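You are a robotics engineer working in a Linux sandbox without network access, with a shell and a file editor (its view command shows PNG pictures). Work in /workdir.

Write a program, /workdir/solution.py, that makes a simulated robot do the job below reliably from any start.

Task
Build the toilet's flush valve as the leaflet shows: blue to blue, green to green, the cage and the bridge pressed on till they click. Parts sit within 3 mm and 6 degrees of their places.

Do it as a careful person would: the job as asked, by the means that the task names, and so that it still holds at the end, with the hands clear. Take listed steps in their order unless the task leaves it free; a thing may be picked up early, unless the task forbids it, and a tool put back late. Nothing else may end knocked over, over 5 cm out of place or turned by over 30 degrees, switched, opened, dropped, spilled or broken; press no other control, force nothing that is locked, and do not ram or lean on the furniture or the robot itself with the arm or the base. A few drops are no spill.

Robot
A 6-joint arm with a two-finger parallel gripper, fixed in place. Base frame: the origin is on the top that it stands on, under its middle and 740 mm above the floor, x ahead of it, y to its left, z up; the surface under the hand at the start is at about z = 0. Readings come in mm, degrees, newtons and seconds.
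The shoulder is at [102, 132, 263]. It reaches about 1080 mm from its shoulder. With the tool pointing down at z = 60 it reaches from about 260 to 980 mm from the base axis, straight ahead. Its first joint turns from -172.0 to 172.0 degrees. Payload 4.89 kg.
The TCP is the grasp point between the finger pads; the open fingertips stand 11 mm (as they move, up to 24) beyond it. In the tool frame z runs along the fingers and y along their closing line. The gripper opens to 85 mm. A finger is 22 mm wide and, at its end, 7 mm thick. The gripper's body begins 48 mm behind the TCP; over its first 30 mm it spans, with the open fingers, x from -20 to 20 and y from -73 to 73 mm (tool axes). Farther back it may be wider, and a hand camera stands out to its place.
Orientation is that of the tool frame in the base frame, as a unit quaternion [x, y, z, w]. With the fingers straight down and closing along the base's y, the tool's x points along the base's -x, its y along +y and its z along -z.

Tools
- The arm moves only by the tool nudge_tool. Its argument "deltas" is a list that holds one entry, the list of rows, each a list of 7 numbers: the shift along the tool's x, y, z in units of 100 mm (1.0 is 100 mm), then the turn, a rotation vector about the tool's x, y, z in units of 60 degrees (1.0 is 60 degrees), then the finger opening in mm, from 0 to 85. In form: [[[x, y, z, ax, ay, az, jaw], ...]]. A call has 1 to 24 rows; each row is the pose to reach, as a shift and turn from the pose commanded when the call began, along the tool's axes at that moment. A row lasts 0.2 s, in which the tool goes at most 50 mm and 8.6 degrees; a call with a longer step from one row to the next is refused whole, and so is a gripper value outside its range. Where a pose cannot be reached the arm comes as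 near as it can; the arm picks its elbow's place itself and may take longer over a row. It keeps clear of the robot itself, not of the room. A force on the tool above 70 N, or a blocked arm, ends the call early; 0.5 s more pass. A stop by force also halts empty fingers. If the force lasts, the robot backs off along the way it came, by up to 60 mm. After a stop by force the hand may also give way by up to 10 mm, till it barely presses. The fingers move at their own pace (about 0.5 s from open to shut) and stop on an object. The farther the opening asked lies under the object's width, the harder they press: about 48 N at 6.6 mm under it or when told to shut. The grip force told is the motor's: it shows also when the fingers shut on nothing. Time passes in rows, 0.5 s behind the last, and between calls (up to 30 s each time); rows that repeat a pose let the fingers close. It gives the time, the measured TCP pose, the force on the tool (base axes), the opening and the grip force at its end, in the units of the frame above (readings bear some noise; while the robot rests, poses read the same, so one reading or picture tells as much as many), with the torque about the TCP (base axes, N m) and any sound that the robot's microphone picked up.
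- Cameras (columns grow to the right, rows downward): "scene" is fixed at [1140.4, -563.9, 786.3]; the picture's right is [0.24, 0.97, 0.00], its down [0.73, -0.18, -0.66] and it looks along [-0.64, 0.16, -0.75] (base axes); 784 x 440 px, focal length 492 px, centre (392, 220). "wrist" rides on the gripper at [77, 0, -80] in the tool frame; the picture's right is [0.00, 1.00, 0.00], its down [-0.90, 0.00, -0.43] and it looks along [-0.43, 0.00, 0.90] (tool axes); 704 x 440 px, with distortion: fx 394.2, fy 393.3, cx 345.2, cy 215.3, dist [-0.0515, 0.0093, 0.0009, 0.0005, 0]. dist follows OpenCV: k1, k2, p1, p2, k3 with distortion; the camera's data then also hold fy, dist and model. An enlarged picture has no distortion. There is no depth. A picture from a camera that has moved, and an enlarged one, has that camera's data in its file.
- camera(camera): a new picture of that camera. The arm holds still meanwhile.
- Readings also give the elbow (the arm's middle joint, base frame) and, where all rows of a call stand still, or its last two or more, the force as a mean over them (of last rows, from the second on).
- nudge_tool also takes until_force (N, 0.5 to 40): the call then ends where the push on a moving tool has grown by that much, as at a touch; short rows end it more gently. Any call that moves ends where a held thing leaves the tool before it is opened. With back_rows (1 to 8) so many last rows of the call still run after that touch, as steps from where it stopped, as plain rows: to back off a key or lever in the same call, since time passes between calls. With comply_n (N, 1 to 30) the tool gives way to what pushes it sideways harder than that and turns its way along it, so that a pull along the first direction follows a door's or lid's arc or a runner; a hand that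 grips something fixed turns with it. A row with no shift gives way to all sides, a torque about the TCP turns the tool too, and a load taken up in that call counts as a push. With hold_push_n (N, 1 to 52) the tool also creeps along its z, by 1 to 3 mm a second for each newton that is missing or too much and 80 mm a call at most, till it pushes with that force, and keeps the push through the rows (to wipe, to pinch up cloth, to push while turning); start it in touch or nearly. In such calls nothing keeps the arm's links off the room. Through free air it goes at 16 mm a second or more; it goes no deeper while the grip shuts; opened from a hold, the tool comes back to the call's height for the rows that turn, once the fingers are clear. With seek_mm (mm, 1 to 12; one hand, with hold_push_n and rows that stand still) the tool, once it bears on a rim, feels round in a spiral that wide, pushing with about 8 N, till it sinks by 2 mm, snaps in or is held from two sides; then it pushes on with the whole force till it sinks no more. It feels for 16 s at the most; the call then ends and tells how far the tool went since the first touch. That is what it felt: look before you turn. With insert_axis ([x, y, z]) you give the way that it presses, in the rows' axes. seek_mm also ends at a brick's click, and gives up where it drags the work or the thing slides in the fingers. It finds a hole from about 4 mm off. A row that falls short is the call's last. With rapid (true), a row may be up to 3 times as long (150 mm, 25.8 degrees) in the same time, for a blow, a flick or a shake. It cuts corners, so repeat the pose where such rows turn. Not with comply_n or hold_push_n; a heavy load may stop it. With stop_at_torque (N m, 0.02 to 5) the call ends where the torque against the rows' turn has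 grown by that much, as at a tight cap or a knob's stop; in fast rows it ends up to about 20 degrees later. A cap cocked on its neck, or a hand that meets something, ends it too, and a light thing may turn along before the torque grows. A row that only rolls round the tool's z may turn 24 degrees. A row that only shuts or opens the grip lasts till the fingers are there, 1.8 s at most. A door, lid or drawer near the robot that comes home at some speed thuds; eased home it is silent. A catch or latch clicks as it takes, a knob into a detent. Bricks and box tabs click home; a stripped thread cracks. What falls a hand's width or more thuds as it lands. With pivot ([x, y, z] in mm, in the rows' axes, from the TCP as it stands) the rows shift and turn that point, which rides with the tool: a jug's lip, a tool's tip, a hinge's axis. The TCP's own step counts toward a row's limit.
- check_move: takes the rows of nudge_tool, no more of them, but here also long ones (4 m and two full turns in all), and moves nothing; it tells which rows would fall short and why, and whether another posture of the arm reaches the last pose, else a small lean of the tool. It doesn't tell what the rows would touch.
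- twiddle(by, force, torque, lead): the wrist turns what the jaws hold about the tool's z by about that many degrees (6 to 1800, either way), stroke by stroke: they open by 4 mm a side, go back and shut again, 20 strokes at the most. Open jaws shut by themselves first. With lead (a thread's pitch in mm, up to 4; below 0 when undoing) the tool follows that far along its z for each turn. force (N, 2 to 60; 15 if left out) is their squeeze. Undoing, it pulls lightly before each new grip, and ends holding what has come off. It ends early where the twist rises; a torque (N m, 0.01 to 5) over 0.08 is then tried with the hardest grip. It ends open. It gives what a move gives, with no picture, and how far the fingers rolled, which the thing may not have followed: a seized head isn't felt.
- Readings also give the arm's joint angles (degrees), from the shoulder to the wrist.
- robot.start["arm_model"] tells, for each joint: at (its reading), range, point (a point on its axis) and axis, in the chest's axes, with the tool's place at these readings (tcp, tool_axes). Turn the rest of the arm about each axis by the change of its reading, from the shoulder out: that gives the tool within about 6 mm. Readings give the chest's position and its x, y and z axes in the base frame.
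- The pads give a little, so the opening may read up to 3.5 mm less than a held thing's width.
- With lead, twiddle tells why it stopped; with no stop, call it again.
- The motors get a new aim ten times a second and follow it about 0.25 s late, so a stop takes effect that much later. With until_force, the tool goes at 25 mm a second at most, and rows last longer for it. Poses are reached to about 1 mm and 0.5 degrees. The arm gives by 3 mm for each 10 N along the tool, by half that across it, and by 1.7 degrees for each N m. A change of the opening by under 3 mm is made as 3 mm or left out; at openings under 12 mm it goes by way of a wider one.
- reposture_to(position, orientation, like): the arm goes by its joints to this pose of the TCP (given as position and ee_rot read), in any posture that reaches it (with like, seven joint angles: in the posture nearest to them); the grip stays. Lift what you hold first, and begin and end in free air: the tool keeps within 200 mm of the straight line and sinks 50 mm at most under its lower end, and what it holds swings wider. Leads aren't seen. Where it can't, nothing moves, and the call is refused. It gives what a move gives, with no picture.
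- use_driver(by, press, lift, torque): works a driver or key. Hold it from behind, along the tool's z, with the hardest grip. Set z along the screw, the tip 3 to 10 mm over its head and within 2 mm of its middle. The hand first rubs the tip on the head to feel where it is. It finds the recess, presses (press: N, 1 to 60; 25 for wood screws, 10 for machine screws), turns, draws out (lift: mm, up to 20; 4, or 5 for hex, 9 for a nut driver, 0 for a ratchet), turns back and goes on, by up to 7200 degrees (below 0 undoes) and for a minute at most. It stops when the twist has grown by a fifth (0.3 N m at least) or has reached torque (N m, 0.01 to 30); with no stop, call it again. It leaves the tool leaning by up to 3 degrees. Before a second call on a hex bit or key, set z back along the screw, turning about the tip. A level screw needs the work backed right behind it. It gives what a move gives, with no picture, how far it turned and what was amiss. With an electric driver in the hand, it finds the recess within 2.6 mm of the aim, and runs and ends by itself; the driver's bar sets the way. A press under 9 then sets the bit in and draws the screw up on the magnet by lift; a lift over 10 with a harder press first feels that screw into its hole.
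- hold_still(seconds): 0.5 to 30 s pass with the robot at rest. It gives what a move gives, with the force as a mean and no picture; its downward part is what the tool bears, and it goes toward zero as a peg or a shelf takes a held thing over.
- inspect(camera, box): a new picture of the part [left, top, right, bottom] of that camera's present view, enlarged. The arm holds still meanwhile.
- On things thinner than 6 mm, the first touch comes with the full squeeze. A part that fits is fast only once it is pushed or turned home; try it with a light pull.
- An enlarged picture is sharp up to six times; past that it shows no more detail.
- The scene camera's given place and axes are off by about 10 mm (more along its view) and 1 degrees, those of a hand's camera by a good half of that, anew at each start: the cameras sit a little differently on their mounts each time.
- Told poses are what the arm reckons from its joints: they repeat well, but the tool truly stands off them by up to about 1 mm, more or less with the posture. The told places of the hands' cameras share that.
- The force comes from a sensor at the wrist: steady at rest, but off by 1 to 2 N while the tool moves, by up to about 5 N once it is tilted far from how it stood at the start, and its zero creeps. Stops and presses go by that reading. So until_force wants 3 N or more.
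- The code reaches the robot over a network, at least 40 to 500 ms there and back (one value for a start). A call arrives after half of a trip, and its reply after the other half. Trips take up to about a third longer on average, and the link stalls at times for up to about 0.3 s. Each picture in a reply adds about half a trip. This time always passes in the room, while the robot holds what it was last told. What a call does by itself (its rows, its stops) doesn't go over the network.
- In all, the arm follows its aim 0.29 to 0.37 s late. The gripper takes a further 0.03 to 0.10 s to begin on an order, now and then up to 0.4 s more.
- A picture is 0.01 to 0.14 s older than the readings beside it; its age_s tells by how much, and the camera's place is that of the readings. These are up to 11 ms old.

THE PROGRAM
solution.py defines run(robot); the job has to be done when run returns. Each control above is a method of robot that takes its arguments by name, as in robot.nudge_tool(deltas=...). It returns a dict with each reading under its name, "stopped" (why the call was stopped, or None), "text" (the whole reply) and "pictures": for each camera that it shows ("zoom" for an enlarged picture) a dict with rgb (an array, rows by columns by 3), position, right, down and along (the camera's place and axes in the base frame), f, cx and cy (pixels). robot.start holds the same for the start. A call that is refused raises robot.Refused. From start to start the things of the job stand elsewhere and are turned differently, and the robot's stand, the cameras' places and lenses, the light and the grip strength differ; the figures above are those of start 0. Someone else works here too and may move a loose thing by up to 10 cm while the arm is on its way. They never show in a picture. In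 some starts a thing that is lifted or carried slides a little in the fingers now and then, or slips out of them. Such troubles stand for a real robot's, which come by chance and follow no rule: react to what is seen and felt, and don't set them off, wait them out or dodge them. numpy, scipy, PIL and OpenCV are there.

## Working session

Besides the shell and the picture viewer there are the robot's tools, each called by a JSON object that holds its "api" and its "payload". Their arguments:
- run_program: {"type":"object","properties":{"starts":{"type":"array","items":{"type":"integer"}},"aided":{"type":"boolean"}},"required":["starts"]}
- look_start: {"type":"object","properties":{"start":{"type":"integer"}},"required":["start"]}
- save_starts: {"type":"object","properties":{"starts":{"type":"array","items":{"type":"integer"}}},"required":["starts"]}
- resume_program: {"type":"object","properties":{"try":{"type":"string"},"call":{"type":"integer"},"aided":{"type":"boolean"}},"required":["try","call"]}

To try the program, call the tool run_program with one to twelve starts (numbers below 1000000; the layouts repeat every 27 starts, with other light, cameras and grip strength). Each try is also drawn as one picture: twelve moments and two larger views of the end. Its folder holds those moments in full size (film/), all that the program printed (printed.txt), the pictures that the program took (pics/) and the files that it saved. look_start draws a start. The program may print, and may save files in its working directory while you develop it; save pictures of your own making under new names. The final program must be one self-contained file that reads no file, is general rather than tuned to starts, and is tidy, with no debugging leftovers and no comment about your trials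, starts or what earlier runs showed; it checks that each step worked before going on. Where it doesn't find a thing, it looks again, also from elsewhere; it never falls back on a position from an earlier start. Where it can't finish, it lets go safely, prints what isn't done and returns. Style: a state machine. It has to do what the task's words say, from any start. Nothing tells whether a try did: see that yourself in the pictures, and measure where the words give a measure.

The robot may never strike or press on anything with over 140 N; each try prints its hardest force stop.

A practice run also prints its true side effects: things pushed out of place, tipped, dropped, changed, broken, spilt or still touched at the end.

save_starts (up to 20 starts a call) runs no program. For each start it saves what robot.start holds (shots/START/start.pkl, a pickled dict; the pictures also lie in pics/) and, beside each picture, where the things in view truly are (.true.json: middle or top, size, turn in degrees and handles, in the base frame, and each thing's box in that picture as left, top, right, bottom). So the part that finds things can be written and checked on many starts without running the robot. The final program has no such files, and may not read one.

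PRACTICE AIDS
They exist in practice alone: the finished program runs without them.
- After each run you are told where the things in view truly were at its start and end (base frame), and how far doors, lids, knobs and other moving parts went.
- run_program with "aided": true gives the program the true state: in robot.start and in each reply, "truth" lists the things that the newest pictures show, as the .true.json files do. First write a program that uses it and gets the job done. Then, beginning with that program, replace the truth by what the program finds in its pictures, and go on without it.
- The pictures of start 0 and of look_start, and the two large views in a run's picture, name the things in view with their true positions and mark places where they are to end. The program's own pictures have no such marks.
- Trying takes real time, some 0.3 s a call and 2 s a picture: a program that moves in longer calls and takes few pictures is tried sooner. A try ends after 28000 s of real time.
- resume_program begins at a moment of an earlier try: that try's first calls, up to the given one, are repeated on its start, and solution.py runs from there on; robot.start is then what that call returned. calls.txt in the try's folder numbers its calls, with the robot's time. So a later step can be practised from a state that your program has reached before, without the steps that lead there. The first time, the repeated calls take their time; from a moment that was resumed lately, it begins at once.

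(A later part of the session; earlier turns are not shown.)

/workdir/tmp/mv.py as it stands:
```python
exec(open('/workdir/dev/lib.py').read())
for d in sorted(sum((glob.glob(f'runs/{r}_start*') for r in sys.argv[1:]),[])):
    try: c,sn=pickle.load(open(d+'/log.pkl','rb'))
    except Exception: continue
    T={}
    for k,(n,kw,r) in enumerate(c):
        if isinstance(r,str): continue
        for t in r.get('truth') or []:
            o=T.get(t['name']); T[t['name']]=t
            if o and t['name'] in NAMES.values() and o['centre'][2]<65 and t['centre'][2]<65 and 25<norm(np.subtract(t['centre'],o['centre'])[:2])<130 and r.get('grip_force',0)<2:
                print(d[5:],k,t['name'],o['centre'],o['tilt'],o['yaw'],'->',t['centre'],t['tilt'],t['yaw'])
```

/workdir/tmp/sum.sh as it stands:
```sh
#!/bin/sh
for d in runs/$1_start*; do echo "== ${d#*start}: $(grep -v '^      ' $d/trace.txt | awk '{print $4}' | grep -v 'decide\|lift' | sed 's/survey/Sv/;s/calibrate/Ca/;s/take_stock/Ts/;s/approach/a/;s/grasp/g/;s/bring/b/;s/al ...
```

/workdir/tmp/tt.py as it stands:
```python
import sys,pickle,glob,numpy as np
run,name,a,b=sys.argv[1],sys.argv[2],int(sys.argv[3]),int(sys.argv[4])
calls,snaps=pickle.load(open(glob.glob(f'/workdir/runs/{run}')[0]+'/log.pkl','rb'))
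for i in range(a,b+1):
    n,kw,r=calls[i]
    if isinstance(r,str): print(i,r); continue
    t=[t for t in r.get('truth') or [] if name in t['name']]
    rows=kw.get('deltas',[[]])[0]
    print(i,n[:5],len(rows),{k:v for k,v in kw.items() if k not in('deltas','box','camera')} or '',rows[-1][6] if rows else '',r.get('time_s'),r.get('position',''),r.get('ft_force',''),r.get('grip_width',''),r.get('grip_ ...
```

{"api": "run_program", "payload": {"starts": [312,311,313,314,315,316,317,318,319,320,321,322], "aided": true}}

```text
start 312: the program ran to its end; ended at 455 s after 159 calls; force stops 0; side effects: none; picture: runs/028_start312/film.png
truly, at the start (base frame, mm): flush valve base middle [234.0, -552.0, 63.0], turned 122.0 degrees; valve seal middle [201.0, -359.0, 9.0], turned -90.0 degrees; overflow tube middle [211.0, -275.0, 42.0], turned -104.0 degrees; blue float middle [275.0, -729.0, 18.0], turned 129.0 degrees; green float middle [199.0, -780.0, 18.0], turned 65.0 degrees; large flush button middle [256.0, -854.0, 26.0], turned -88.0 degrees; small flush button middle [211.0, -730.0, 22.0], turned -28.0 degrees; valve cage middle [280.0, -353.0, 33.0], turned 133.0 degrees; button bridge middle [312.0, -903.0, 32.0], turned 89.0 degrees; flush valve leaflet middle [524.0, -536.0, 133.0], turned -92.0 degrees; thread tape reel middle [412.0, 7.0, 23.0], turned -90.0 degrees; thread tape reel middle [410.0, 10.0, 8.0], turned -90.0 degrees; valve body tray middle [252.0, -315.0, 9.0], turned -90.0 degrees
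truly, at the end (base frame, mm): flush valve base middle [234.0, -552.0, 63.0], turned 122.0 degrees; green float middle [203.0, -502.0, 80.0], turned 105.0 degrees; large flush button middle [244.0, -570.0, 134.0], turned -93.0 degrees; small flush button middle [224.0, -535.0, 134.0], turned -25.0 degrees; valve cage middle [234.0, -552.0, 61.0], turned 14.0 degrees; button bridge middle [234.0, -552.0, 122.0], turned 122.0 degrees; flush valve leaflet middle [524.0, -536.0, 133.0], turned -92.0 degrees; valve body tray middle [253.0, -314.0, 9.0], turned -90.0 degrees; valve top tray middle [259.0, -793.0, 11.0], turned -88.0 degrees
The valve is built.

start 311: the program ran to its end; ended at 447 s after 154 calls; force stops 0; side effects: none; picture: runs/028_start311/film.png
truly, at the start (base frame, mm): flush valve base middle [241.0, -554.0, 63.0], turned 37.0 degrees; valve seal middle [303.0, -253.0, 9.0], turned -7.0 degrees; overflow tube middle [379.0, -266.0, 43.0], turned -90.0 degrees; blue float middle [247.0, -775.0, 18.0], turned 96.0 degrees; green float middle [331.0, -741.0, 18.0], turned -89.0 degrees; large flush button middle [307.0, -846.0, 26.0], turned -89.0 degrees; small flush button middle [264.0, -720.0, 22.0], turned -114.0 degrees; valve cage middle [332.0, -373.0, 33.0], turned 102.0 degrees; button bridge middle [180.0, -845.0, 32.0], turned 167.0 degrees
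truly, at the end (base frame, mm): flush valve base middle [241.0, -554.0, 63.0], turned 37.0 degrees; valve seal middle [241.0, -553.0, 35.0], turned 6.0 degrees; overflow tube middle [241.0, -554.0, 64.0], turned -96.0 degrees; blue float middle [194.0, -589.0, 54.0], turned 113.0 degrees; green float middle [287.0, -519.0, 80.0], turned -92.0 degrees; large flush button middle [225.0, -566.0, 134.0], turned -91.0 degrees; small flush button middle [257.0, -542.0, 134.0], turned -118.0 degrees; valve cage middle [241.0, -554.0, 61.0], turned -144.0 degrees; button bridge middle [241.0, -554.0, 122.0], turned 37.0 degrees; valve body tray middle [309.0, -312.0, 9.0], turned -90.0 degrees; valve top tray middle [311.0, -785.0, 11.0], turned -89.0 degrees; flush valve leaflet middle [576.0, -452.0, 133.0], turned -93.0 degrees
The valve is built.

start 313: the program ran to its end; ended at 531 s after 161 calls; force stops 0; side effects: none; picture: runs/028_start313/film.png
truly, at the start (base frame, mm): flush valve base middle [235.0, -500.0, 63.0], turned -90.0 degrees; valve seal middle [217.0, -265.0, 9.0], turned 81.0 degrees; overflow tube middle [295.0, -198.0, 42.0], turned 145.0 degrees; blue float middle [200.0, -775.0, 18.0], turned -90.0 degrees; green float middle [209.0, -722.0, 18.0], turned 179.0 degrees; large flush button middle [294.0, -675.0, 22.0], turned 121.0 degrees; small flush button middle [305.0, -759.0, 22.0], turned -124.0 degrees; valve cage middle [355.0, -333.0, 33.0], turned -179.0 degrees; button bridge middle [96.0, -616.0, 19.0], turned -90.0 degrees
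truly, at the end (base frame, mm): flush valve base middle [235.0, -500.0, 63.0], turned -90.0 degrees; valve seal middle [235.0, -500.0, 35.0], turned 84.0 degrees; overflow tube middle [235.0, -500.0, 64.0], turned 163.0 degrees; blue float middle [235.0, -442.0, 54.0], turned -54.0 degrees; green float middle [236.0, -558.0, 80.0], turned 129.0 degrees; large flush button middle [235.0, -480.0, 134.0], turned 115.0 degrees; small flush button middle [235.0, -520.0, 134.0], turned -125.0 degrees; valve cage middle [235.0, -500.0, 61.0], turned -38.0 degrees; button bridge middle [235.0, -500.0, 122.0], turned -90.0 degrees; valve top tray middle [275.0, -735.0, 11.0], turned -90.0 degrees; flush valve leaflet middle [531.0, -485.0, 133.0], turned -89.0 degrees; valve body tray middle [275.0, -265.0, 9.0], turned -90.0 degrees
The valve is built.

start 314: the program ran to its end; ended at 441 s after 156 calls; force stops 0; side effects: none; picture: runs/028_start314/film.png
truly, at the start (base frame, mm): flush valve base middle [265.0, -535.0, 63.0], turned 17.0 degrees; valve seal middle [271.0, -273.0, 9.0], turned 107.0 degrees; overflow tube middle [395.0, -270.0, 43.0], turned -90.0 degrees; blue float middle [250.0, -825.0, 18.0], turned -90.0 degrees; green float middle [250.0, -745.0, 18.0], turned -90.0 degrees; large flush button middle [310.0, -760.0, 22.0], turned 89.0 degrees; small flush button middle [356.0, -783.0, 22.0], turned -89.0 degrees; valve cage middle [346.0, -380.0, 33.0], turned -63.0 degrees; button bridge middle [376.0, -693.0, 29.0], turned 19.0 degrees
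truly, at the end (base frame, mm): flush valve base middle [265.0, -535.0, 63.0], turned 17.0 degrees; valve seal middle [264.0, -535.0, 35.0], turned 161.0 degrees; overflow tube middle [264.0, -535.0, 64.0], turned -119.0 degrees; blue float middle [209.0, -552.0, 54.0], turned -149.0 degrees; green float middle [320.0, -519.0, 80.0], turned -47.0 degrees; large flush button middle [245.0, -541.0, 134.0], turned 80.0 degrees; small flush button middle [283.0, -529.0, 134.0], turned -78.0 degrees; valve cage middle [265.0, -535.0, 61.0], turned 119.0 degrees; button bridge middle [265.0, -535.0, 122.0], turned 17.0 degrees; valve body tray middle [325.0, -315.0, 9.0], turned -90.0 degrees; flush valve leaflet middle [580.0, -659.0, 133.0], turned -89.0 degrees; valve top tray middle [325.0, -785.0, 11.0], turned -90.0 degrees
The valve is built.

start 315: the program ran to its end; ended at 439 s after 159 calls; force stops 0; side effects: none; picture: runs/028_start315/film.png
truly, at the start (base frame, mm): flush valve base middle [236.0, -545.0, 63.0], turned -92.0 degrees; valve seal middle [278.0, -267.0, 9.0], turned 88.0 degrees; overflow tube middle [387.0, -266.0, 42.0], turned -63.0 degrees; blue float middle [250.0, -825.0, 18.0], turned -90.0 degrees; green float middle [250.0, -745.0, 18.0], turned -90.0 degrees; large flush button middle [392.0, -847.0, 22.0], turned 80.0 degrees; small flush button middle [292.0, -717.0, 22.0], turned 178.0 degrees; valve cage middle [277.0, -197.0, 32.0], turned 170.0 degrees; button bridge middle [414.0, -641.0, 28.0], turned 80.0 degrees; flush valve leaflet middle [575.0, -564.0, 133.0], turned -90.0 degrees; valve top tray middle [325.0, -785.0, 11.0], turned -90.0 degrees; valve body tray middle [308.0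, -263.0, 9.0], turned -98.0 degrees
truly, at the end (base frame, mm): flush valve base middle [236.0, -545.0, 63.0], turned -92.0 degrees; valve seal middle [237.0, -544.0, 35.0], turned 112.0 degrees; overflow tube middle [237.0, -544.0, 64.0], turned -114.0 degrees; blue float middle [239.0, -487.0, 54.0], turned -71.0 degrees; green float middle [235.0, -602.0, 80.0], turned -65.0 degrees; large flush button middle [237.0, -524.0, 134.0], turned 67.0 degrees; small flush button middle [236.0, -565.0, 134.0], turned 152.0 degrees; valve cage middle [236.0, -545.0, 61.0], turned -38.0 degrees; button bridge middle [236.0, -545.0, 122.0], turned -92.0 degrees; valve top tray middle [325.0, -785.0, 11.0], turned -90.0 degrees; flush valve leaflet middle [575.0, -564.0, 133.0], turned -90.0 degrees; valve body tray middle [308.0, -263.0, 9.0], turned -98.0 degrees
The valve is built.

start 316: the program ran to its end; ended at 479 s after 153 calls; force stops 0; side effects: none; picture: runs/028_start316/film.png
truly, at the start (base frame, mm): flush valve base middle [302.0, -537.0, 63.0], turned 148.0 degrees; valve seal middle [248.0, -335.0, 9.0], turned 19.0 degrees; overflow tube middle [320.0, -246.0, 43.0], turned -99.0 degrees; blue float middle [325.0, -724.0, 18.0], turned 20.0 degrees; green float middle [246.0, -756.0, 18.0], turned 13.0 degrees; large flush button middle [297.0, -835.0, 26.0], turned -95.0 degrees; small flush button middle [351.0, -838.0, 22.0], turned -144.0 degrees; valve cage middle [239.0, -244.0, 33.0], turned 22.0 degrees; button bridge middle [349.0, -939.0, 18.0], turned 177.0 degrees; flush valve leaflet middle [577.0, -537.0, 133.0], turned -89.0 degrees; valve body tray middle [244.0, -280.0, 9.0], turned -99.0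 degrees; thread tape reel middle [462.0, 7.0, 23.0], turned -90.0 degrees; thread tape reel middle [460.0, 10.0, 8.0], turned -90.0 degrees
truly, at the end (base frame, mm): flush valve base middle [302.0, -537.0, 63.0], turned 148.0 degrees; valve seal middle [302.0, -537.0, 35.0], turned -69.0 degrees; overflow tube middle [302.0, -537.0, 64.0], turned -107.0 degrees; blue float middle [352.0, -568.0, 54.0], turned -15.0 degrees; green float middle [252.0, -507.0, 80.0], turned 12.0 degrees; large flush button middle [318.0, -548.0, 134.0], turned -88.0 degrees; small flush button middle [284.0, -526.0, 134.0], turned -162.0 degrees; valve cage middle [302.0, -537.0, 61.0], turned -32.0 degrees; button bridge middle [302.0, -537.0, 122.0], turned 149.0 degrees; flush valve leaflet middle [577.0, -537.0, 133.0], turned -89.0 degrees; valve body tray middle [244.0, -280.0, 9.0], turned -99.0 degrees; valve top tray middle [307.0, -776.0, 11.0], turned -95.0 degrees
The valve is built.

start 317: the program ran to its end; ended at 475 s after 155 calls; force stops 0; side effects: none; picture: runs/028_start317/film.png
truly, at the start (base frame, mm): flush valve base middle [248.0, -551.0, 63.0], turned -113.0 degrees; valve seal middle [225.0, -360.0, 9.0], turned -90.0 degrees; overflow tube middle [268.0, -256.0, 42.0], turned -118.0 degrees; blue float middle [200.0, -825.0, 18.0], turned -90.0 degrees; green float middle [200.0, -745.0, 18.0], turned -90.0 degrees; large flush button middle [256.0, -741.0, 22.0], turned -86.0 degrees; small flush button middle [304.0, -826.0, 22.0], turned -9.0 degrees; valve cage middle [335.0, -365.0, 47.0], turned -90.0 degrees; button bridge middle [250.0, -932.0, 18.0], turned -179.0 degrees; flush valve leaflet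 middle [522.0, -604.0, 133.0], turned -89.0 degrees; valve body tray middle [275.0, -315.0, 9.0], turned -90.0 degrees
truly, at the end (base frame, mm): flush valve base middle [248.0, -551.0, 63.0], turned -113.0 degrees; valve seal middle [249.0, -551.0, 35.0], turned -23.0 degrees; overflow tube middle [249.0, -551.0, 64.0], turned -101.0 degrees; blue float middle [272.0, -498.0, 54.0], turned -86.0 degrees; green float middle [227.0, -604.0, 80.0], turned -57.0 degrees; large flush button middle [257.0, -532.0, 134.0], turned -90.0 degrees; small flush button middle [241.0, -569.0, 134.0], turned -67.0 degrees; valve cage middle [248.0, -551.0, 61.0], turned -96.0 degrees; button bridge middle [248.0, -551.0, 122.0], turned -113.0 degrees; flush valve leaflet middle [522.0, -604.0, 133.0], turned -89.0 degrees; valve top tray middle [275.0, -785.0, 11.0], turned -90.0 degrees; valve body tray middle [275.0, -316.0, 9.0], turned -90.0 degrees
The valve is built.

start 318: the program ran to its end; ended at 527 s after 167 calls; force stops 0; side effects: none; picture: runs/028_start318/film.png
truly, at the start (base frame, mm): flush valve base middle [261.0, -556.0, 63.0], turned -167.0 degrees; valve seal middle [297.0, -327.0, 9.0], turned -96.0 degrees; overflow tube middle [247.0, -252.0, 42.0], turned 150.0 degrees; blue float middle [250.0, -825.0, 18.0], turned -90.0 degrees; green float middle [380.0, -769.0, 18.0], turned 52.0 degrees; large flush button middle [308.0, -720.0, 22.0], turned -65.0 degrees; small flush button middle [352.0, -851.0, 22.0], turned -63.0 degrees; valve cage middle [372.0, -373.0, 33.0], turned 17.0 degrees; button bridge middle [259.0, -638.0, 24.0], turned 2.0 degrees
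truly, at the end (base frame, mm): flush valve base middle [261.0, -556.0, 63.0], turned -167.0 degrees; valve seal middle [261.0, -555.0, 35.0], turned -17.0 degrees; overflow tube middle [262.0, -555.0, 64.0], turned 122.0 degrees; blue float middle [318.0, -543.0, 54.0], turned -74.0 degrees; green float middle [205.0, -568.0, 80.0], turned -10.0 degrees; large flush button middle [281.0, -551.0, 134.0], turned -70.0 degrees; small flush button middle [242.0, -560.0, 134.0], turned -66.0 degrees; valve cage middle [261.0, -556.0, 61.0], turned -68.0 degrees; button bridge middle [261.0, -556.0, 122.0], turned -167.0 degrees; valve top tray middle [325.0, -785.0, 11.0], turned -90.0 degrees; valve body tray middle [311.0, -330.0, 9.0], turned -97.0 degrees; flush valve leaflet middle [587.0, -529.0, 133.0], turned -90.0 degrees
The valve is built.

start 319: the program ran to its end; ended at 544 s after 175 calls; force stops 0; side effects: none; picture: runs/028_start319/film.png
truly, at the start (base frame, mm): flush valve base middle [217.0, -492.0, 63.0], turned -81.0 degrees; valve seal middle [225.0, -310.0, 9.0], turned -90.0 degrees; overflow tube middle [289.0, -199.0, 42.0], turned 82.0 degrees; blue float middle [209.0, -758.0, 18.0], turned 75.0 degrees; green float middle [200.0, -695.0, 18.0], turned -90.0 degrees; large flush button middle [270.0, -676.0, 22.0], turned -172.0 degrees; small flush button middle [271.0, -750.0, 26.0], turned -90.0 degrees; valve cage middle [335.0, -315.0, 47.0], turned -90.0 degrees; button bridge middle [437.0, -791.0, 28.0], turned -171.0 degrees
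truly, at the end (base frame, mm): flush valve base middle [217.0, -492.0, 63.0], turned -81.0 degrees; valve seal middle [218.0, -492.0, 35.0], turned -21.0 degrees; overflow tube middle [217.0, -493.0, 64.0], turned 54.0 degrees; blue float middle [208.0, -435.0, 54.0], turned 28.0 degrees; green float middle [227.0, -549.0, 80.0], turned -63.0 degrees; large flush button middle [214.0, -473.0, 134.0], turned 1.0 degrees; small flush button middle [220.0, -512.0, 134.0], turned -112.0 degrees; valve cage middle [217.0, -492.0, 61.0], turned -104.0 degrees; button bridge middle [217.0, -492.0, 122.0], turned -81.0 degrees; flush valve leaflet middle [526.0, -514.0, 133.0], turned -90.0 degrees; valve top tray middle [275.0, -735.0, 11.0], turned -90.0 degrees; valve body tray middle [275.0, -265.0, 9.0], turned -90.0 degrees
The valve is built.

start 320: the program ran to its end; ended at 480 s after 171 calls; force stops 0; side effects: none; picture: runs/028_start320/film.png
truly, at the start (base frame, mm): flush valve base middle [692.0, 110.0, 63.0], turned -172.0 degrees; valve seal middle [913.0, 104.0, 9.0], turned 177.0 degrees; overflow tube middle [993.0, 24.0, 42.0], turned -73.0 degrees; blue float middle [402.0, 68.0, 18.0], turned 76.0 degrees; green float middle [505.0, 100.0, 18.0], turned -180.0 degrees; large flush button middle [535.0, -5.0, 22.0], turned 157.0 degrees; small flush button middle [482.0, -9.0, 22.0], turned -32.0 degrees; valve cage middle [903.0, -5.0, 47.0], turned 177.0 degrees; button bridge middle [604.0, -64.0, 29.0], turned -173.0 degrees; valve top tray middle [465.0, 25.0, 11.0], turned 180.0 degrees; flush valve leaflet middle [700.0, -226.0, 133.0], turned -180.0 degrees
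truly, at the end (base frame, mm): flush valve base middle [692.0, 110.0, 63.0], turned -172.0 degrees; valve seal middle [692.0, 109.0, 35.0], turned 174.0 degrees; overflow tube middle [691.0, 109.0, 64.0], turned -74.0 degrees; blue float middle [749.0, 117.0, 54.0], turned 171.0 degrees; green float middle [635.0, 101.0, 80.0], turned 134.0 degrees; large flush button middle [711.0, 113.0, 134.0], turned 170.0 degrees; small flush button middle [672.0, 107.0, 134.0], turned -42.0 degrees; valve cage middle [692.0, 110.0, 61.0], turned -172.0 degrees; button bridge middle [692.0, 110.0, 122.0], turned -172.0 degrees; valve top tray middle [465.0, 25.0, 11.0], turned 180.0 degrees; flush valve leaflet middle [700.0, -226.0, 133.0], turned -180.0 degrees; valve body tray middle [956.0, 51.0, 9.0], turned 178.0 degrees
The valve is built.

start 321: the program ran to its end; ended at 486 s after 169 calls; force stops 0; side effects: none; picture: runs/028_start321/film.png
truly, at the start (base frame, mm): flush valve base middle [262.0, -492.0, 63.0], turned -150.0 degrees; valve seal middle [204.0, -304.0, 9.0], turned -93.0 degrees; overflow tube middle [270.0, -243.0, 42.0], turned -16.0 degrees; blue float middle [200.0, -775.0, 18.0], turned -90.0 degrees; green float middle [200.0, -695.0, 18.0], turned -90.0 degrees; large flush button middle [314.0, -803.0, 18.0], turned -50.0 degrees; small flush button middle [243.0, -720.0, 22.0], turned 103.0 degrees; valve cage middle [314.0, -315.0, 47.0], turned -93.0 degrees; button bridge middle [360.0, -804.0, 31.0], turned -74.0 degrees; valve body tray middle [257.0, -262.0, 9.0], turned -93.0 degrees; flush valve leaflet middle [522.0, -516.0, 133.0], turned -91.0 degrees; thread tape reel middle [412.0,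 57.0, 23.0], turned -90.0 degrees; thread tape reel middle [410.0, 60.0, 8.0], turned -90.0 degrees
truly, at the end (base frame, mm): flush valve base middle [262.0, -492.0, 63.0], turned -150.0 degrees; valve seal middle [261.0, -492.0, 35.0], turned -87.0 degrees; overflow tube middle [261.0, -492.0, 64.0], turned -103.0 degrees; blue float middle [312.0, -463.0, 54.0], turned -101.0 degrees; green float middle [212.0, -521.0, 80.0], turned -61.0 degrees; large flush button middle [279.0, -482.0, 134.0], turned 58.0 degrees; small flush button middle [244.0, -501.0, 134.0], turned 47.0 degrees; valve cage middle [262.0, -492.0, 61.0], turned -98.0 degrees; button bridge middle [262.0, -492.0, 122.0], turned -150.0 degrees; flush valve leaflet middle [522.0, -516.0, 133.0], turned -91.0 degrees; valve top tray middle [275.0, -735.0, 11.0], turned -90.0 degrees; valve body tray middle [256.0, -262.0, 9.0], turned -93.0 degrees
The valve is built.

start 322: the program ran to its end; ended at 508 s after 178 calls; force stops 0; side effects: none; picture: runs/028_start322/film.png
truly, at the start (base frame, mm): flush valve base middle [194.0, -554.0, 63.0], turned 165.0 degrees; valve seal middle [196.0, -331.0, 9.0], turned 7.0 degrees; overflow tube middle [298.0, -282.0, 42.0], turned -150.0 degrees; blue float middle [214.0, -853.0, 18.0], turned 119.0 degrees; green float middle [255.0, -747.0, 18.0], turned -20.0 degrees; large flush button middle [315.0, -799.0, 17.0], turned 89.0 degrees; small flush button middle [203.0, -762.0, 22.0], turned 31.0 degrees; valve cage middle [295.0, -347.0, 32.0], turned 130.0 degrees; button bridge middle [360.0, -785.0, 30.0], turned -90.0 degrees; valve body tray middle [275.0, -315.0, 9.0], turned -90.0 degrees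; flush valve leaflet middle [532.0, -554.0, 133.0], turned -89.0 degrees; valve top tray middle [275.0, -785.0, 11.0], turned -90.0 degrees
truly, at the end (base frame, mm): flush valve base middle [194.0, -554.0, 63.0], turned 165.0 degrees; valve seal middle [195.0, -555.0, 35.0], turned 46.0 degrees; overflow tube middle [194.0, -554.0, 64.0], turned -82.0 degrees; blue float middle [250.0, -569.0, 54.0], turned 140.0 degrees; green float middle [138.0, -540.0, 80.0], turned -94.0 degrees; large flush button middle [213.0, -560.0, 134.0], turned -140.0 degrees; small flush button middle [175.0, -549.0, 134.0], turned 62.0 degrees; valve cage middle [194.0, -554.0, 61.0], turned -4.0 degrees; button bridge middle [194.0, -554.0, 122.0], turned 165.0 degrees; valve top tray middle [275.0, -785.0, 11.0], turned -90.0 degrees; valve body tray middle [275.0, -315.0, 9.0], turned -90.0 degrees; flush valve leaflet middle [532.0, -554.0, 133.0], turned -89.0 degrees
The valve is built.
```

```bash
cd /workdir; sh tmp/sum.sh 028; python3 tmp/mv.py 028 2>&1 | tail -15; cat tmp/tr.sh
```

```text
== 311: Sv Ca Ts + + + + + + + + finish 
== 312: Sv Ca Ts a g hop + + + + + + + + finish 
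== 313: Sv Ca Ts + + + + + a g b slipped S + + + finish 
      #108 stopped in row 21: the held thing left the tool; the commanded pose is now the measured on | thud F[0.0, -0.4
== 314: Sv Ca Ts + + + + + + + a g b l l i r c p c | finish 
== 315: Sv Ca Ts + + + + + + + a g b l l i r c p c | finish 
== 316: Sv Ca Ts + + + + + + + + finish 
== 317: Sv Ca Ts a g hop + + + + + + + + finish 
== 318: Sv Sv Ca Ts + + + + + a g b l i r + + + finish 
== 319: Sv Ca Ts a g hop + + + + + + a g recover a + a g b l l i r c p c | finish 
== 320: Sv Ca Ts a g hop a g b l l i r c p c | + + + + + a g b l l i r c c | a g b l l i stuck b l l i r c | finish 
== 321: Sv Ca Ts a g hop + + + + + + a g b l l i stuck b l l i stuck r c | + finish 
== 322: Sv Ca Ts + + + + + + a g recover a g b l i r a g b l i stuck b l i stuck r c | + finish 
028_start313 48 valve cage [354.0, -333.0, 33.0] 90 -124.0 -> [314.0, -300.0, 33.0] 90 -130.0
028_start319 133 large flush button [270.0, -676.0, 22.0] 0 -172.0 -> [182.0, -648.0, 18.0] 90 -109.0
#!/bin/sh
# tr.sh RUN START PART [n]
awk -v p="[$3" 'substr($0,1,6)!="      "{on=index($0,p)>0} on' runs/$1_start$2/trace.txt | grep -v ' decide .* w[0-9.]* cost.*fit$' | sed 's/; the commanded pose is now the measured one//; s/ \[[a-z ]*\] cpu/ c/; s/stopped in row/row/' | cut -c1-150 | head -${4:-40}
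```

```bash
cd /workdir && sh tmp/tr.sh 028 319 "blue button" 30; python3 tmp/tt.py 028_start319 "large flush button" 120 145 | head -14; echo; sh tmp/tr.sh 028 322 "blue button" 60
```

```text
 382.8 #129 v36 tick_off c0 at [200.2, -472.9, 241.1] w0.0
 382.8 #129 v36 decide c6 at [200.2, -472.9, 241.1] w0.0 cost29 lean0 open48.7 
 392.9 #131 v37 approach c1 at [270.2, -675.0, 126.2] w49.3 cost28 lean0 open48.7 
      track blue button share1.00 [0.1, -0.2, -0.3] mark0.64
 407.1 #135 v37 grasp c0 at [270.6, -676.0, 51.1] w49.3
 410.3 #136 v37 recover c0 at [270.7, -675.8, 191.8] w49.3
 410.3 #136 v37 decide c7 at [270.7, -675.8, 191.8] w49.3 cost27 lean0 open48.7 
 419.4 #138 v38 approach c2 at [270.7, -674.7, 126.2] w49.3 cost27 lean0 open48.7 
      track blue button share1.00 [-88.9, 27.8, -4.3] mark0.60 fresh
 419.4 #138 v38 decide c14 at [270.7, -674.7, 126.2] w49.3 cost115 lean57 open34.7 
 444.3 #141 v39 approach c2 at [210.3, -656.5, 126.8] w35.4 cost119 lean57 open34.7 
      track blue button share1.00 [0.4, 0.1, 0.3] mark0.61
 455.3 #144 v39 grasp c0 at [210.1, -656.5, 28.3] w26.9
 459.1 #145 v39 lift c0 at [210.4, -656.9, 140.2] w26.9
 459.1 #145 v39 decide c0 at [210.4, -656.9, 140.2] w26.9 cost119 lean57 open34.7 
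 469.4 #147 v39 bring c0 at [224.0, -476.4, 224.5] w26.9 cost59 lean32 open34.7 fit
 474.4 #149 v40 align c1 at [223.9, -476.5, 193.7] w26.9 cost52 lean32 open34.7 fit
      held [0.1, 0.1, 0.2] [0.0, 0.1, -0.0] share1.00 mark0.62
      track base share0.53 [-0.4, 0.3, 0.0] mark0.72 fresh
 474.4 #150 v41 align c1 at [224.2, -476.3, 194.0] w26.9 cost52 lean32 open34.7 fit
      held [0.0, 0.0, 0.1] [0.1, -0.0, -0.0] share1.00 mark0.66
      track base share0.64 [-0.0, -0.2, 0.0] mark0.71 fresh
 480.2 #151 v41 insert c0 at [223.6, -475.7, 166.2] w26.9
 484.3 #154 v42 release c0 at [223.9, -475.8, 206.6] w34.7
      under share0.70 mark0.70
 487.2 #156 v43 check c1 at [235.8, -486.5, 253.5] w34.7
      track base share0.94 [0.2, 0.2, -0.0] mark0.71 fresh
      off [-0.0, -0.0, -0.4] tilt0.3 r0.62 base0.61
120 inspe 0   None       | [270.0, -676.0, 22.0] y-172.0 t0
121 nudge 15 {'until_force': 12} 31.0 367.2 [217.4, -493.1, 133.1] [0.4, 0.5, 5.1] 38.1 38.4   | [270.0, -676.0, 22.0] y-172.0 t0
122 inspe 0   None       | [270.0, -676.0, 22.0] y-172.0 t0
123 nudge 3  46.0 369.9 [217.4, -493.2, 133.3] [0.6, 0.3, 0.2] 46.2 0.1   | [270.0, -676.0, 22.0] y-172.0 t0
124 nudge 5  46.0 371.9 [217.8, -492.4, 191.8] [0.3, -0.3, -0.9] 46.2 0.0   | [270.0, -676.0, 22.0] y-172.0 t0
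125 nudge 11 {'until_force': 7} 0.0 375.1 [217.1, -491.9, 165.2] [-0.1, -0.3, 0.8] 0.0 29.2 stopped in row 11: the force on the tool  | [270.0, -676.0, 22.0] y-172.0 t0
126 nudge 7 {'hold_push_n': 26} 0.0 377.5 [217.1, -492.0, 163.8] [-1.1, 6.4, 25.5] 0.0 28.6  snap | [270.0, -676.0, 22.0] y-172.0 t0
127 nudge 4  0.0 379.4 [217.1, -491.7, 188.9] [-0.9, -1.0, -0.5] 0.0 30.6   | [270.0, -676.0, 22.0] y-172.0 t0
128 nudge 10  0.0 382.8 [199.8, -473.5, 241.3] [0.7, -1.3, -0.7] 0.0 30.1   | [270.0, -676.0, 22.0] y-172.0 t0
129 inspe 0   None       | [270.0, -676.0, 22.0] y-172.0 t0
130 nudge 9  48.7 392.9 [270.1, -675.3, 126.1] [-0.5, 0.5, -0.3] 49.3 0.0   | [270.0, -676.0, 22.0] y-172.0 t0
131 inspe 0   None       | [270.0, -676.0, 22.0] y-172.0 t0
132 nudge 15  48.7 398.8 [270.5, -675.7, 125.8] [-0.9, -0.6, 0.6] 49.3 0.0   | [270.0, -676.0, 22.0] y-172.0 t0
133 nudge 18 {'until_force': 7} 48.7 403.4 [270.6, -676.0, 51.1] [-0.1, -1.0, 0.3] 49.3 0.1   | [182.0, -648.0, 18.0] y-109.0 t90

 329.2 #121 v35 tick_off c0 at [210.4, -545.7, 238.1] w0.0
 329.2 #121 v35 decide c10 at [210.4, -545.7, 238.1] w0.0 cost151 lean24 open34.7 
 343.6 #123 v36 approach c2 at [332.9, -795.7, 134.8] w34.8 cost132 lean20 open48.7 
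      track blue button share1.00 [-0.4, 0.1, 0.2] mark0.61
 356.8 #128 v36 grasp c0 at [330.1, -791.5, 37.3] w48.8
 359.9 #129 v36 recover c0 at [330.0, -791.6, 194.2] w48.8
 359.9 #129 v36 decide c9 at [330.0, -791.6, 194.2] w48.8 cost153 lean0 open40.7 
 371.2 #131 v37 approach c3 at [312.6, -800.4, 127.9] w40.8 cost150 lean0 open40.7 
      track blue button share1.00 [-1.8, 2.6, -0.7] mark0.58 fresh
      track green button share0.75 [-1.0, -1.9, -5.0] mark0.78 fresh
 382.2 #134 v37 grasp c0 at [310.5, -797.7, 29.4] w26.4
 385.9 #135 v37 lift c0 at [310.2, -797.3, 150.3] w26.4
 385.9 #135 v37 decide c0 at [310.2, -797.3, 150.3] w26.4 cost150 lean0 open40.7 
 390.3 #136 v37 bring c1 at [349.7, -502.8, 205.2] w26.4 cost122 lean0 open34.7 
 390.3 #137 v38 align c1 at [349.6, -502.6, 205.5] w26.4 cost7 lean0 open34.7 
      held [-0.2, -0.0, 0.2] [0.0, -0.1, -0.0] share1.00 mark0.68
 401.2 #139 v38 insert c0 at [349.1, -503.7, 24.7] w26.4
 404.8 #141 v38 release c0 at [348.7, -503.6, 128.0] w35.2
 404.8 #141 v38 decide c12 at [348.7, -503.6, 128.0] w35.2 cost108 lean20 open48.7 
 419.1 #143 v39 approach c2 at [360.9, -482.5, 128.9] w48.8 cost108 lean22 open48.7 
      track blue button share1.00 [-0.1, -0.2, -0.2] mark0.56 fresh
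 428.6 #146 v39 grasp c0 at [362.3, -482.8, 28.0] w26.4
 432.2 #147 v39 lift c0 at [362.0, -482.1, 152.4] w26.4
 432.2 #147 v39 decide c0 at [362.0, -482.1, 152.4] w26.4 cost108 lean22 open48.7 
 440.8 #149 v39 bring c1 at [231.3, -591.6, 206.4] w26.4 cost68 lean70 open34.7 fit
 440.8 #150 v40 align c1 at [230.8, -591.8, 206.2] w26.4 cost63 lean70 open34.7 fit
      held [0.1, -0.0, -0.0] [0.1, 0.3, 0.0] share1.00 mark0.71
      track base share0.42 [-0.4, -0.3, -0.0] mark0.67 fresh
 446.1 #151 v40 insert c0 at [220.2, -574.3, 168.9] w26.4
      #151 row 16: the force on the tool changed by as much as was asked; the commanded po | None F[-2.7, 0.6, 2.3]
 447.8 #152 v40 stuck c0 at [220.4, -574.2, 193.7] w26.4
 450.2 #153 v40 bring c0 at [230.3, -593.0, 207.0] w26.4 cost62 lean70 open34.7 fit
 450.2 #154 v41 align c1 at [230.0, -593.1, 207.0] w26.4 cost63 lean70 open34.7 fit
      held [-0.0, 0.0, 0.0] [0.0, 0.1, 0.0] share1.00 mark0.70
      track base share0.42 [-0.2, 0.0, -0.0] mark0.68 fresh
 455.6 #155 v41 insert c0 at [220.3, -573.1, 167.8] w26.4
      #155 row 17: the force on the tool changed by as much as was asked; the commanded po | None F[-1.8, 0.8, 2.0]
 461.1 #157 v41 stuck c0 at [220.9, -573.0, 158.6] w26.4
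      #156 row 3: it sank and bears again, or is held from two sides; the commanded pose i | None F[-1.7, -0.1, 1.3]
 464.3 #160 v42 release c0 at [221.0, -573.0, 209.9] w34.4
      under share0.39 mark0.60
 467.8 #162 v43 check c1 at [226.0, -613.8, 237.9] w34.4
      track base share0.97 [0.7, 0.6, -0.0] mark0.78 fresh
      off [-0.0, 0.1, 0.9] tilt0.7 r0.69 base0.67
```

```bash
cd /workdir && sh tmp/tr.sh 028 321 "blue button" 34;echo; sh tmp/tr.sh 028 320 "green button" 24; echo; sh tmp/tr.sh 028 313 "bridge" 22
```

```text
 362.8 #127 v36 tick_off c0 at [281.4, -479.5, 247.9] w0.0
 362.8 #127 v36 decide c11 at [281.4, -479.5, 247.9] w0.0 cost110 lean19 open40.7 
 378.3 #129 v37 approach c2 at [327.2, -793.9, 129.7] w40.8 cost107 lean20 open40.7 
      track blue button share1.00 [-0.2, -0.1, 0.9] mark0.58
 388.5 #132 v37 grasp c0 at [328.2, -792.6, 35.4] w26.8
 392.4 #133 v37 lift c0 at [328.2, -792.9, 153.8] w26.8
 392.4 #133 v37 decide c0 at [328.2, -792.9, 153.8] w26.8 cost107 lean20 open40.7 
 400.6 #135 v37 bring c0 at [324.1, -528.4, 201.4] w26.8 cost77 lean70 open34.7 fit
 406.9 #138 v38 align c2 at [291.0, -495.2, 180.6] w26.8 cost77 lean70 open34.7 fit
      held [-0.0, -0.1, 0.0] [0.1, -0.1, 0.0] share1.00 mark0.61
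      track base share0.42 [-0.3, 0.4, 0.0] mark0.62 fresh
 406.9 #139 v39 align c2 at [290.8, -495.8, 180.5] w26.8 cost76 lean70 open34.7 fit
      held [-0.0, -0.0, 0.0] [-0.0, 0.0, -0.0] share1.00 mark0.63
      track base share0.25 [1.1, -1.7, 0.0] mark0.55 fresh
 412.2 #140 v39 insert c0 at [292.3, -497.1, 163.8] w26.8
      #140 row 13: the force on the tool changed by as much as was asked; the commanded po | None F[-0.8, -0.3, -1.7]
 414.2 #141 v39 stuck c0 at [292.2, -497.2, 188.3] w26.8
 417.3 #142 v39 bring c0 at [338.4, -546.5, 201.7] w26.8 cost76 lean70 open34.7 fit
 424.1 #145 v40 align c2 at [290.9, -494.6, 180.0] w26.8 cost74 lean70 open34.7 fit
      held [-0.0, -0.0, 0.0] [0.1, -0.0, 0.0] share1.00 mark0.64
      track base share0.45 [-1.0, 1.8, 0.0] mark0.61 fresh
 424.1 #146 v41 align c1 at [291.1, -495.0, 180.0] w26.8 cost76 lean70 open34.7 fit
      held [-0.0, -0.0, -0.0] [-0.1, 0.0, -0.0] share1.00 mark0.62
      track base share0.25 [1.3, -1.4, -0.0] mark0.53 fresh
 429.3 #147 v41 insert c0 at [292.5, -497.1, 163.7] w26.8
      #147 row 13: the force on the tool changed by as much as was asked; the commanded po | None F[-0.8, -0.5, -1.4]
 436.0 #149 v41 stuck c0 at [292.4, -494.7, 158.2] w26.8
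      #148 row 3: it sank and bears again, or is held from two sides; the commanded pose i | None F[-0.6, -0.6, -1.7]
 440.0 #152 v42 release c0 at [292.3, -494.6, 211.3] w34.8
      under share0.28 mark0.41
 443.8 #154 v43 check c1 at [311.9, -531.0, 248.2] w34.8
      track base share0.97 [-1.1, 1.5, 0.0] mark0.69 fresh
      off [0.0, -0.0, -1.1] tilt0.1 r0.63 base0.60

 421.4 #150 v43 tick_off c0 at [704.6, 88.9, 253.7] w34.8
 421.4 #150 v43 decide c9 at [704.6, 88.9, 253.7] w34.8 cost31 lean0 open40.6 
 434.6 #152 v44 approach c1 at [483.0, -10.0, 127.1] w40.8 cost30 lean0 open40.6 
      track green button share1.00 [0.0, 0.0, -0.7] mark0.66
 442.3 #154 v44 grasp c0 at [482.7, -10.1, 51.7] w18.8
 446.1 #155 v44 lift c0 at [482.5, -10.2, 172.8] w18.8
 446.1 #155 v44 decide c0 at [482.5, -10.2, 172.8] w18.8 cost30 lean0 open40.6 
 449.8 #156 v44 bring c0 at [672.7, 105.6, 238.2] w18.8 cost12 lean0 open26.6 fit
 454.5 #158 v45 align c1 at [672.4, 106.0, 193.7] w18.8 cost10 lean0 open26.6 fit
      held [0.1, -0.0, 0.1] [0.0, 0.1, -0.0] share1.00 mark0.71
      track base share0.84 [0.1, -0.1, 0.0] mark0.73 fresh
 454.5 #159 v46 align c2 at [672.5, 105.5, 193.8] w18.8 cost9 lean0 open26.6 fit
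      held [0.1, -0.0, 0.0] [0.0, -0.0, -0.0] share1.00 mark0.70
      track base share0.71 [-0.2, 0.1, -0.0] mark0.71 fresh
 459.3 #160 v46 insert c0 at [672.4, 105.8, 176.5] w18.8
      #160 row 12: the force on the tool changed by as much as was asked; the commanded po | None F[-0.4, 0.2, 0.7]
 461.1 #161 v46 stuck c0 at [672.4, 105.8, 201.2] w18.8
 463.5 #162 v46 bring c0 at [672.1, 105.7, 238.7] w18.8 cost9 lean0 open26.6 fit
 468.3 #164 v47 align c1 at [672.3, 105.8, 193.4] w18.8 cost10 lean0 open26.6 fit
      held [0.0, -0.0, 0.0] [0.0, -0.0, -0.0] share1.00 mark0.71
      track base share0.83 [0.2, -0.4, 0.0] mark0.73 fresh
 468.3 #165 v48 align c2 at [672.6, 105.4, 193.4] w18.8 cost9 lean0 open26.6 fit
      held [0.0, -0.0, 0.0] [0.0, -0.1, -0.0] share1.00 mark0.69
      track base share0.71 [-0.1, 0.3, -0.0] mark0.71 fresh

 317.4 #100 v30 tick_off c0 at [222.7, -542.2, 198.6] w45.5
 317.4 #100 v30 decide c47 at [222.7, -542.2, 198.6] w45.5 cost148 lean0 open85 
 351.0 #102 v31 approach c5 at [85.6, -616.8, 115.6] w85.1 cost145 lean0 open85 
      track bridge share1.00 [0.3, 0.4, -0.0] mark0.73
 364.8 #105 v31 grasp c0 at [86.1, -616.1, 16.8] w80.0
 368.8 #106 v31 lift c0 at [86.3, -615.6, 142.2] w80.0
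 368.8 #106 v31 decide c0 at [86.3, -615.6, 142.2] w80.0 cost145 lean0 open85 
 380.6 #108 v31 bring c1 at [500.8, -128.1, 348.2] w73.1 cost122 lean0 open85 
      #108 row 21: the held thing left the tool; the commanded pose is now the measured on | thud F[0.0, -0.4, 0.1]
 382.4 #109 v31 slipped c0 at [500.8, -128.1, 348.2] w85.1
 382.4 #109 v31 decide c0 at [500.8, -128.1, 348.2] w85.1 cost122 lean0 open85 
 385.4 #111 v32 search c5 at [502.4, -164.5, 262.2] w85.1
 385.4 #111 v32 decide c2 at [502.4, -164.5, 262.2] w85.1 cost27 lean6 open60 
 399.7 #114 v33 approach c3 at [405.0, -226.6, 126.8] w60.0 cost19 lean6 open60 
      track bridge share0.97 [-0.1, 0.2, -0.2] mark0.78
 409.5 #116 v33 grasp c0 at [405.2, -226.0, 46.6] w38.0
 413.3 #117 v33 lift c0 at [405.0, -225.5, 163.1] w38.0
 413.3 #117 v33 decide c0 at [405.0, -225.5, 163.1] w38.0 cost19 lean6 open60 
 420.4 #119 v33 bring c0 at [234.5, -500.3, 197.8] w38.0 cost8 lean0 open46 fit
 425.3 #121 v34 align c2 at [234.5, -500.2, 163.4] w38.0 cost6 lean0 open46 fit
      held [-0.1, 0.1, -0.2] [-0.1, 0.4, 0.1] share1.00 mark0.74
 425.3 #122 v35 align c2 at [234.2, -500.5, 163.6] w38.0 cost6 lean1 open46 fit
```

```bash
cd /workdir && sed -n 1,75p dev/src/10_geometry.py; echo ...; cat dev/src/50_arm.py; cat dev/build.sh
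```

```text
"""Builds the dual flush valve: seal, overflow tube, cage, floats, bridge and buttons, in the leaflet's order.

Things are found by fitting models of them to the colours and edges in the pictures. For each part a planner chooses a
hold that suits both where it lies and where it goes, or else a way to put it down and take it anew. The state machine
Job, at the end of the file, carries that out and checks every step by sight and feel.

Lengths are in mm, angles in degrees and forces in N. A pose is a 4 x 4 matrix.
"""
import copy
import itertools
from collections import Counter
from functools import cache, cached_property
from typing import NamedTuple

import cv2
import numpy as np
from scipy.spatial.transform import Rotation

X, Y, Z = np.eye(3)
TABLE, TAN, RED, BLUE, GREEN, GREY, ANY = range(7)
LIKENESS = np.eye(7)  # rows: a surface's colour, columns: how it shows; shaded blue and green look dull
LIKENESS[BLUE, GREY] = LIKENESS[GREEN, TABLE] = 0.4


# ---------------------------------------------------------------- geometry

def norm(v):
    return np.linalg.norm(v, axis=-1)


def unit(v):
    v = np.asarray(v, float)
    return v / (norm(v)[..., None] + 1e-12)


def frame(shift=(0, 0, 0), turn=(0, 0, 0)):
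    """A pose from a shift and a rotation vector."""
    pose = np.eye(4)
    pose[:3, :3] = cv2.Rodrigues(np.radians(np.asarray(turn, float)))[0]
    pose[:3, 3] = shift
    return pose


def turn_of(pose):
    return Rotation.from_matrix(pose[:3, :3]).as_rotvec(degrees=True)


def inverse(pose):
    back = np.eye(4)
    back[:3, :3] = pose[:3, :3].T
    back[:3, 3] = -pose[:3, 3] @ pose[:3, :3]
    return back


def carry(pose, points):
    return np.asarray(points) @ pose[:3, :3].T + pose[:3, 3]


def raised(pose, by):
    return frame(by * Z) @ pose


def turned_about(point, turn):
    return frame(point, turn) @ frame(-point)


def angle(a, b):
    return np.degrees(np.arccos(np.clip(unit(a) @ unit(b), -1, 1)))


def spread(low, high, step):
    """Evenly spaced values from low to high, no more than a step apart."""
    return np.linspace(low, high, int(np.ceil(abs(high - low) / step)) + 1)


...
# ---------------------------------------------------------------- the arm

SHOULDER = np.array([60.0, 0.0, 263.0])
UPPER_ARM, FOREARM, OFFSET, LINK, HAND = 425, 392, 134, 100, 242
HOUSING = Shape().turned(ANY, [(60, 0), (60, 219)])  # of the shoulder; it swings out sideways
LOWEST_JOINTS = np.array([-106, -45, 22, -55, 30, -170])
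HIGHEST_JOINTS = np.array([160, 105, 156, 262, 150, 170])


def joints_of(pose):
    """Pan, lift, elbow, pitch, bend and roll for a pose of the tool, or None if the arm is too short."""
    z = pose[:3, 2]
    wrist = pose[:3, 3] - HAND * z - SHOULDER
    pan = np.arctan2(wrist[1], wrist[0]) - np.arcsin(OFFSET / max(OFFSET, np.hypot(*wrist[:2])))
    out, side = np.array([np.cos(pan), np.sin(pan), 0]), np.array([-np.sin(pan), np.cos(pan), 0])
    link = unit([-z[2] * side[1], z[2] * side[0], z @ out])
    ahead, up = wrist @ out - LINK * link @ out, wrist[2] - LINK * link[2]
    cosine = (ahead ** 2 + up ** 2 - UPPER_ARM ** 2 - FOREARM ** 2) / (2 * UPPER_ARM * FOREARM)
    if abs(cosine) > 1:
        return None
    elbow = np.arccos(cosine)
    lift = np.arctan2(ahead, up) - np.arctan2(FOREARM * np.sin(elbow), UPPER_ARM + FOREARM * cosine)
    pitch = lift + elbow + np.arctan2(link[2], link @ out)
    roll = np.arctan2(pose[:3, 1] @ link, -pose[:3, 0] @ link)
    return np.degrees([pan, lift, elbow, pitch, np.arccos(z @ side), roll])


def posture_for(pose):
    """The joints for a pose if the arm takes it without meeting itself or a joint's end, else None."""
    joints = joints_of(pose)
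    if joints is None or norm((pose[:3, 3] - SHOULDER)[:2]) < 240:
        return None
    return joints if (joints > LOWEST_JOINTS).all() and (joints < HIGHEST_JOINTS).all() else None


def arm_at(joints):
    """The tool's pose, and the arm's links as (one end, other end, radius), the upper arm first."""
    pan, lift, elbow, pitch, bend, roll = np.radians(joints)
    out, side = np.array([np.cos(pan), np.sin(pan), 0]), np.array([-np.sin(pan), np.cos(pan), 0])
    link = np.cos(pitch - lift - elbow) * out + np.sin(pitch - lift - elbow) * Z
    z = np.cos(bend) * side + np.sin(bend) * np.cross(side, link)
    x = -np.cos(roll) * link - np.sin(roll) * np.cross(z, link)
    middle = SHOULDER + UPPER_ARM * (np.sin(lift) * out + np.cos(lift) * Z)
    end = middle + FOREARM * (np.sin(lift + elbow) * out + np.cos(lift + elbow) * Z)
    corner = end + OFFSET * side
    wrist = corner + LINK * link
    pose = np.eye(4)
    pose[:3] = np.column_stack([x, np.cross(z, x), z, wrist + HAND * z])
    return pose, [(SHOULDER + 138 * side, middle + 138 * side, 54), (middle + 150 * side, middle, 60),
                  (middle, end, 46), (end - 15 * side, corner, 44), (corner - 20 * link, wrist, 44),
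                  (wrist - 20 * z, wrist + 60 * z, 43)]


def drawn_in(pan, roll):
    """A posture with the hand high and near the robot."""
    return np.array([np.clip(pan, -88, 140), -8, 108, 100, 90, np.clip(roll, -150, 150)])


BOWL = np.array([(np.sin(down) * np.cos(round_), np.sin(down) * np.sin(round_), -np.cos(down))
                 for down in spread(0, np.pi / 2, 0.4)
                 for round_ in spread(0, 2 * np.pi, 0.4 / (np.sin(down) + 0.1))[1:]])


def underside(links):
    """Points on the lower side of the links."""
    return np.vstack([(a + np.outer(spread(0, 1, 25 / norm(b - a)), b - a))[:, None] + r * BOWL
                      for a, b, r in links]).reshape(-1, 3)


@cache
def hand_points(opening):
    """Points on the fingers' ends, and on the rest of the hand."""
    skin = hand_shape(opening).skin
    ends = skin[:, 2] > tip_of(opening) - 36
    return skin[ends], skin[~ends][::3]


class Terrain:
    """A map of how high the things reach. What is above it can come down and go up again freely."""

    def __init__(self, things, centre, reach, cell, margins):
        self.corner, self.cell, self.margins = np.asarray(centre)[:2] - reach, cell, margins
        self.count = int(2 * reach / cell)
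        heights = np.zeros((self.count, self.count), np.float32)
        for thing in things:
            points = carry(thing.pose, thing.shape.skin)
            np.maximum.at(heights, self.cells(points), points[:, 2])
        heights[[0, -1]] = heights[:, [0, -1]] = 0
        heights = cv2.morphologyEx(heights, cv2.MORPH_CLOSE, np.ones((int(4 / cell) | 1,) * 2, np.uint8))
        self.maps = []
        for margin in margins:
            steps = np.arange(-int(margin / cell), int(margin / cell) + 1) * cell
            self.maps.append(cv2.dilate(heights, (np.hypot(steps, steps[:, None]) <= margin).astype(np.uint8)))

    def cells(self, points):
        return tuple(np.clip((points[:, :2] - self.corner) / self.cell, 0, self.count - 1).astype(int).T)

    def room(self, points, headroom=None):
        """The widest margin that the points keep sideways and, unless a headroom is given, above the map."""
        cells, room = self.cells(points), 0
        for margin, heights in zip(self.margins, self.maps):
            if (points[:, 2] - heights[cells]).min() < (headroom or margin):
                break
            room = margin
        return room


def near_terrain(things, centre):
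    return Terrain(things, centre, 130, 1, (1.5, 2.3, 3.2, 4.5, 6, 9))


class Surroundings(Terrain):
    """The map of the whole bench, and the room that the shoulder has as the arm pans away from the base."""

    def __init__(self, bench, without=None):
        things = [thing for thing in bench.scenery if thing is not without]
        super().__init__(things, (300, 0), 1250, 4, (4.1, 8.1, 16.1, 32.1))
        self.pans, tall = np.arange(-120, 170, 3), np.zeros((1, 3))
        if bench.leaflet.pose is not None:
            tall = carry(bench.leaflet.pose, bench.leaflet.shape.skin[::5])
            tall = tall[(tall[:, 2] > 170) & (norm(tall - SHOULDER) < 300)]
        gaps = [HOUSING.gap(carry(inverse(frame(SHOULDER, pan * Z) @ frame(turn=-90 * X)), tall)) for pan in self.pans]
        x, y, _ = (bench.views[0].told[:3, 3] if bench.base.pose is None else bench.base.middle) - SHOULDER
        home = np.abs(self.pans - np.degrees(np.arctan2(y, x))).argmin()
        self.gaps = np.array([min(gaps[min(home, k):max(home, k) + 1] + [50]) for k in range(len(gaps))])

    def shoulder_room(self, pan):
        return np.interp(pan, self.pans, self.gaps)
#!/bin/sh
# dev/build.sh [final]
cd /workdir; python3 - "$1" <<'P'
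import glob,sys
s='\n\n'.join(open(f).read().strip('\n')+'\n' for f in sorted(glob.glob('dev/src/*.py')))
if sys.argv[1]!='final': s+=open('dev/tail.py').read()
open('solution.py','w').write(s); compile(s,'s','exec'); print(len(s.splitlines()),'lines')
P
```

```bash
cd /workdir && sh dev/build.sh final && cp solution.py keep/final_b.py && awk 'length>120{print FNR}' solution.py; python3 -m pyflakes solution.py 2>&1 | head; grep -n "open(\|pickle\|truth\|print(" solution.py; python3 - <<'E'
import ast,re,collections
s=open('/workdir/solution.py').read(); t=ast.parse(s)
names=collections.Counter(re.findall(r'[A-Za-z_]\w*',s))
defs=[n.name for n in ast.walk(t) if isinstance(n,(ast.FunctionDef,ast.ClassDef))]+[x.id for n in t.body if isinstance(n,ast.Assign) for x in ast.walk(n.targets[0]) if isinstance(x,ast.Name)]
print('unused:',[d for d in defs if names[d]<2])
E
```

```text
1988 lines
python3.13: No module named pyflakes
1589:                print(f"The step {state.__name__} broke off: {error}")
1595:        print("Not done: " + "; ".join(undone) if undone else "The valve is built.")
unused: []
```

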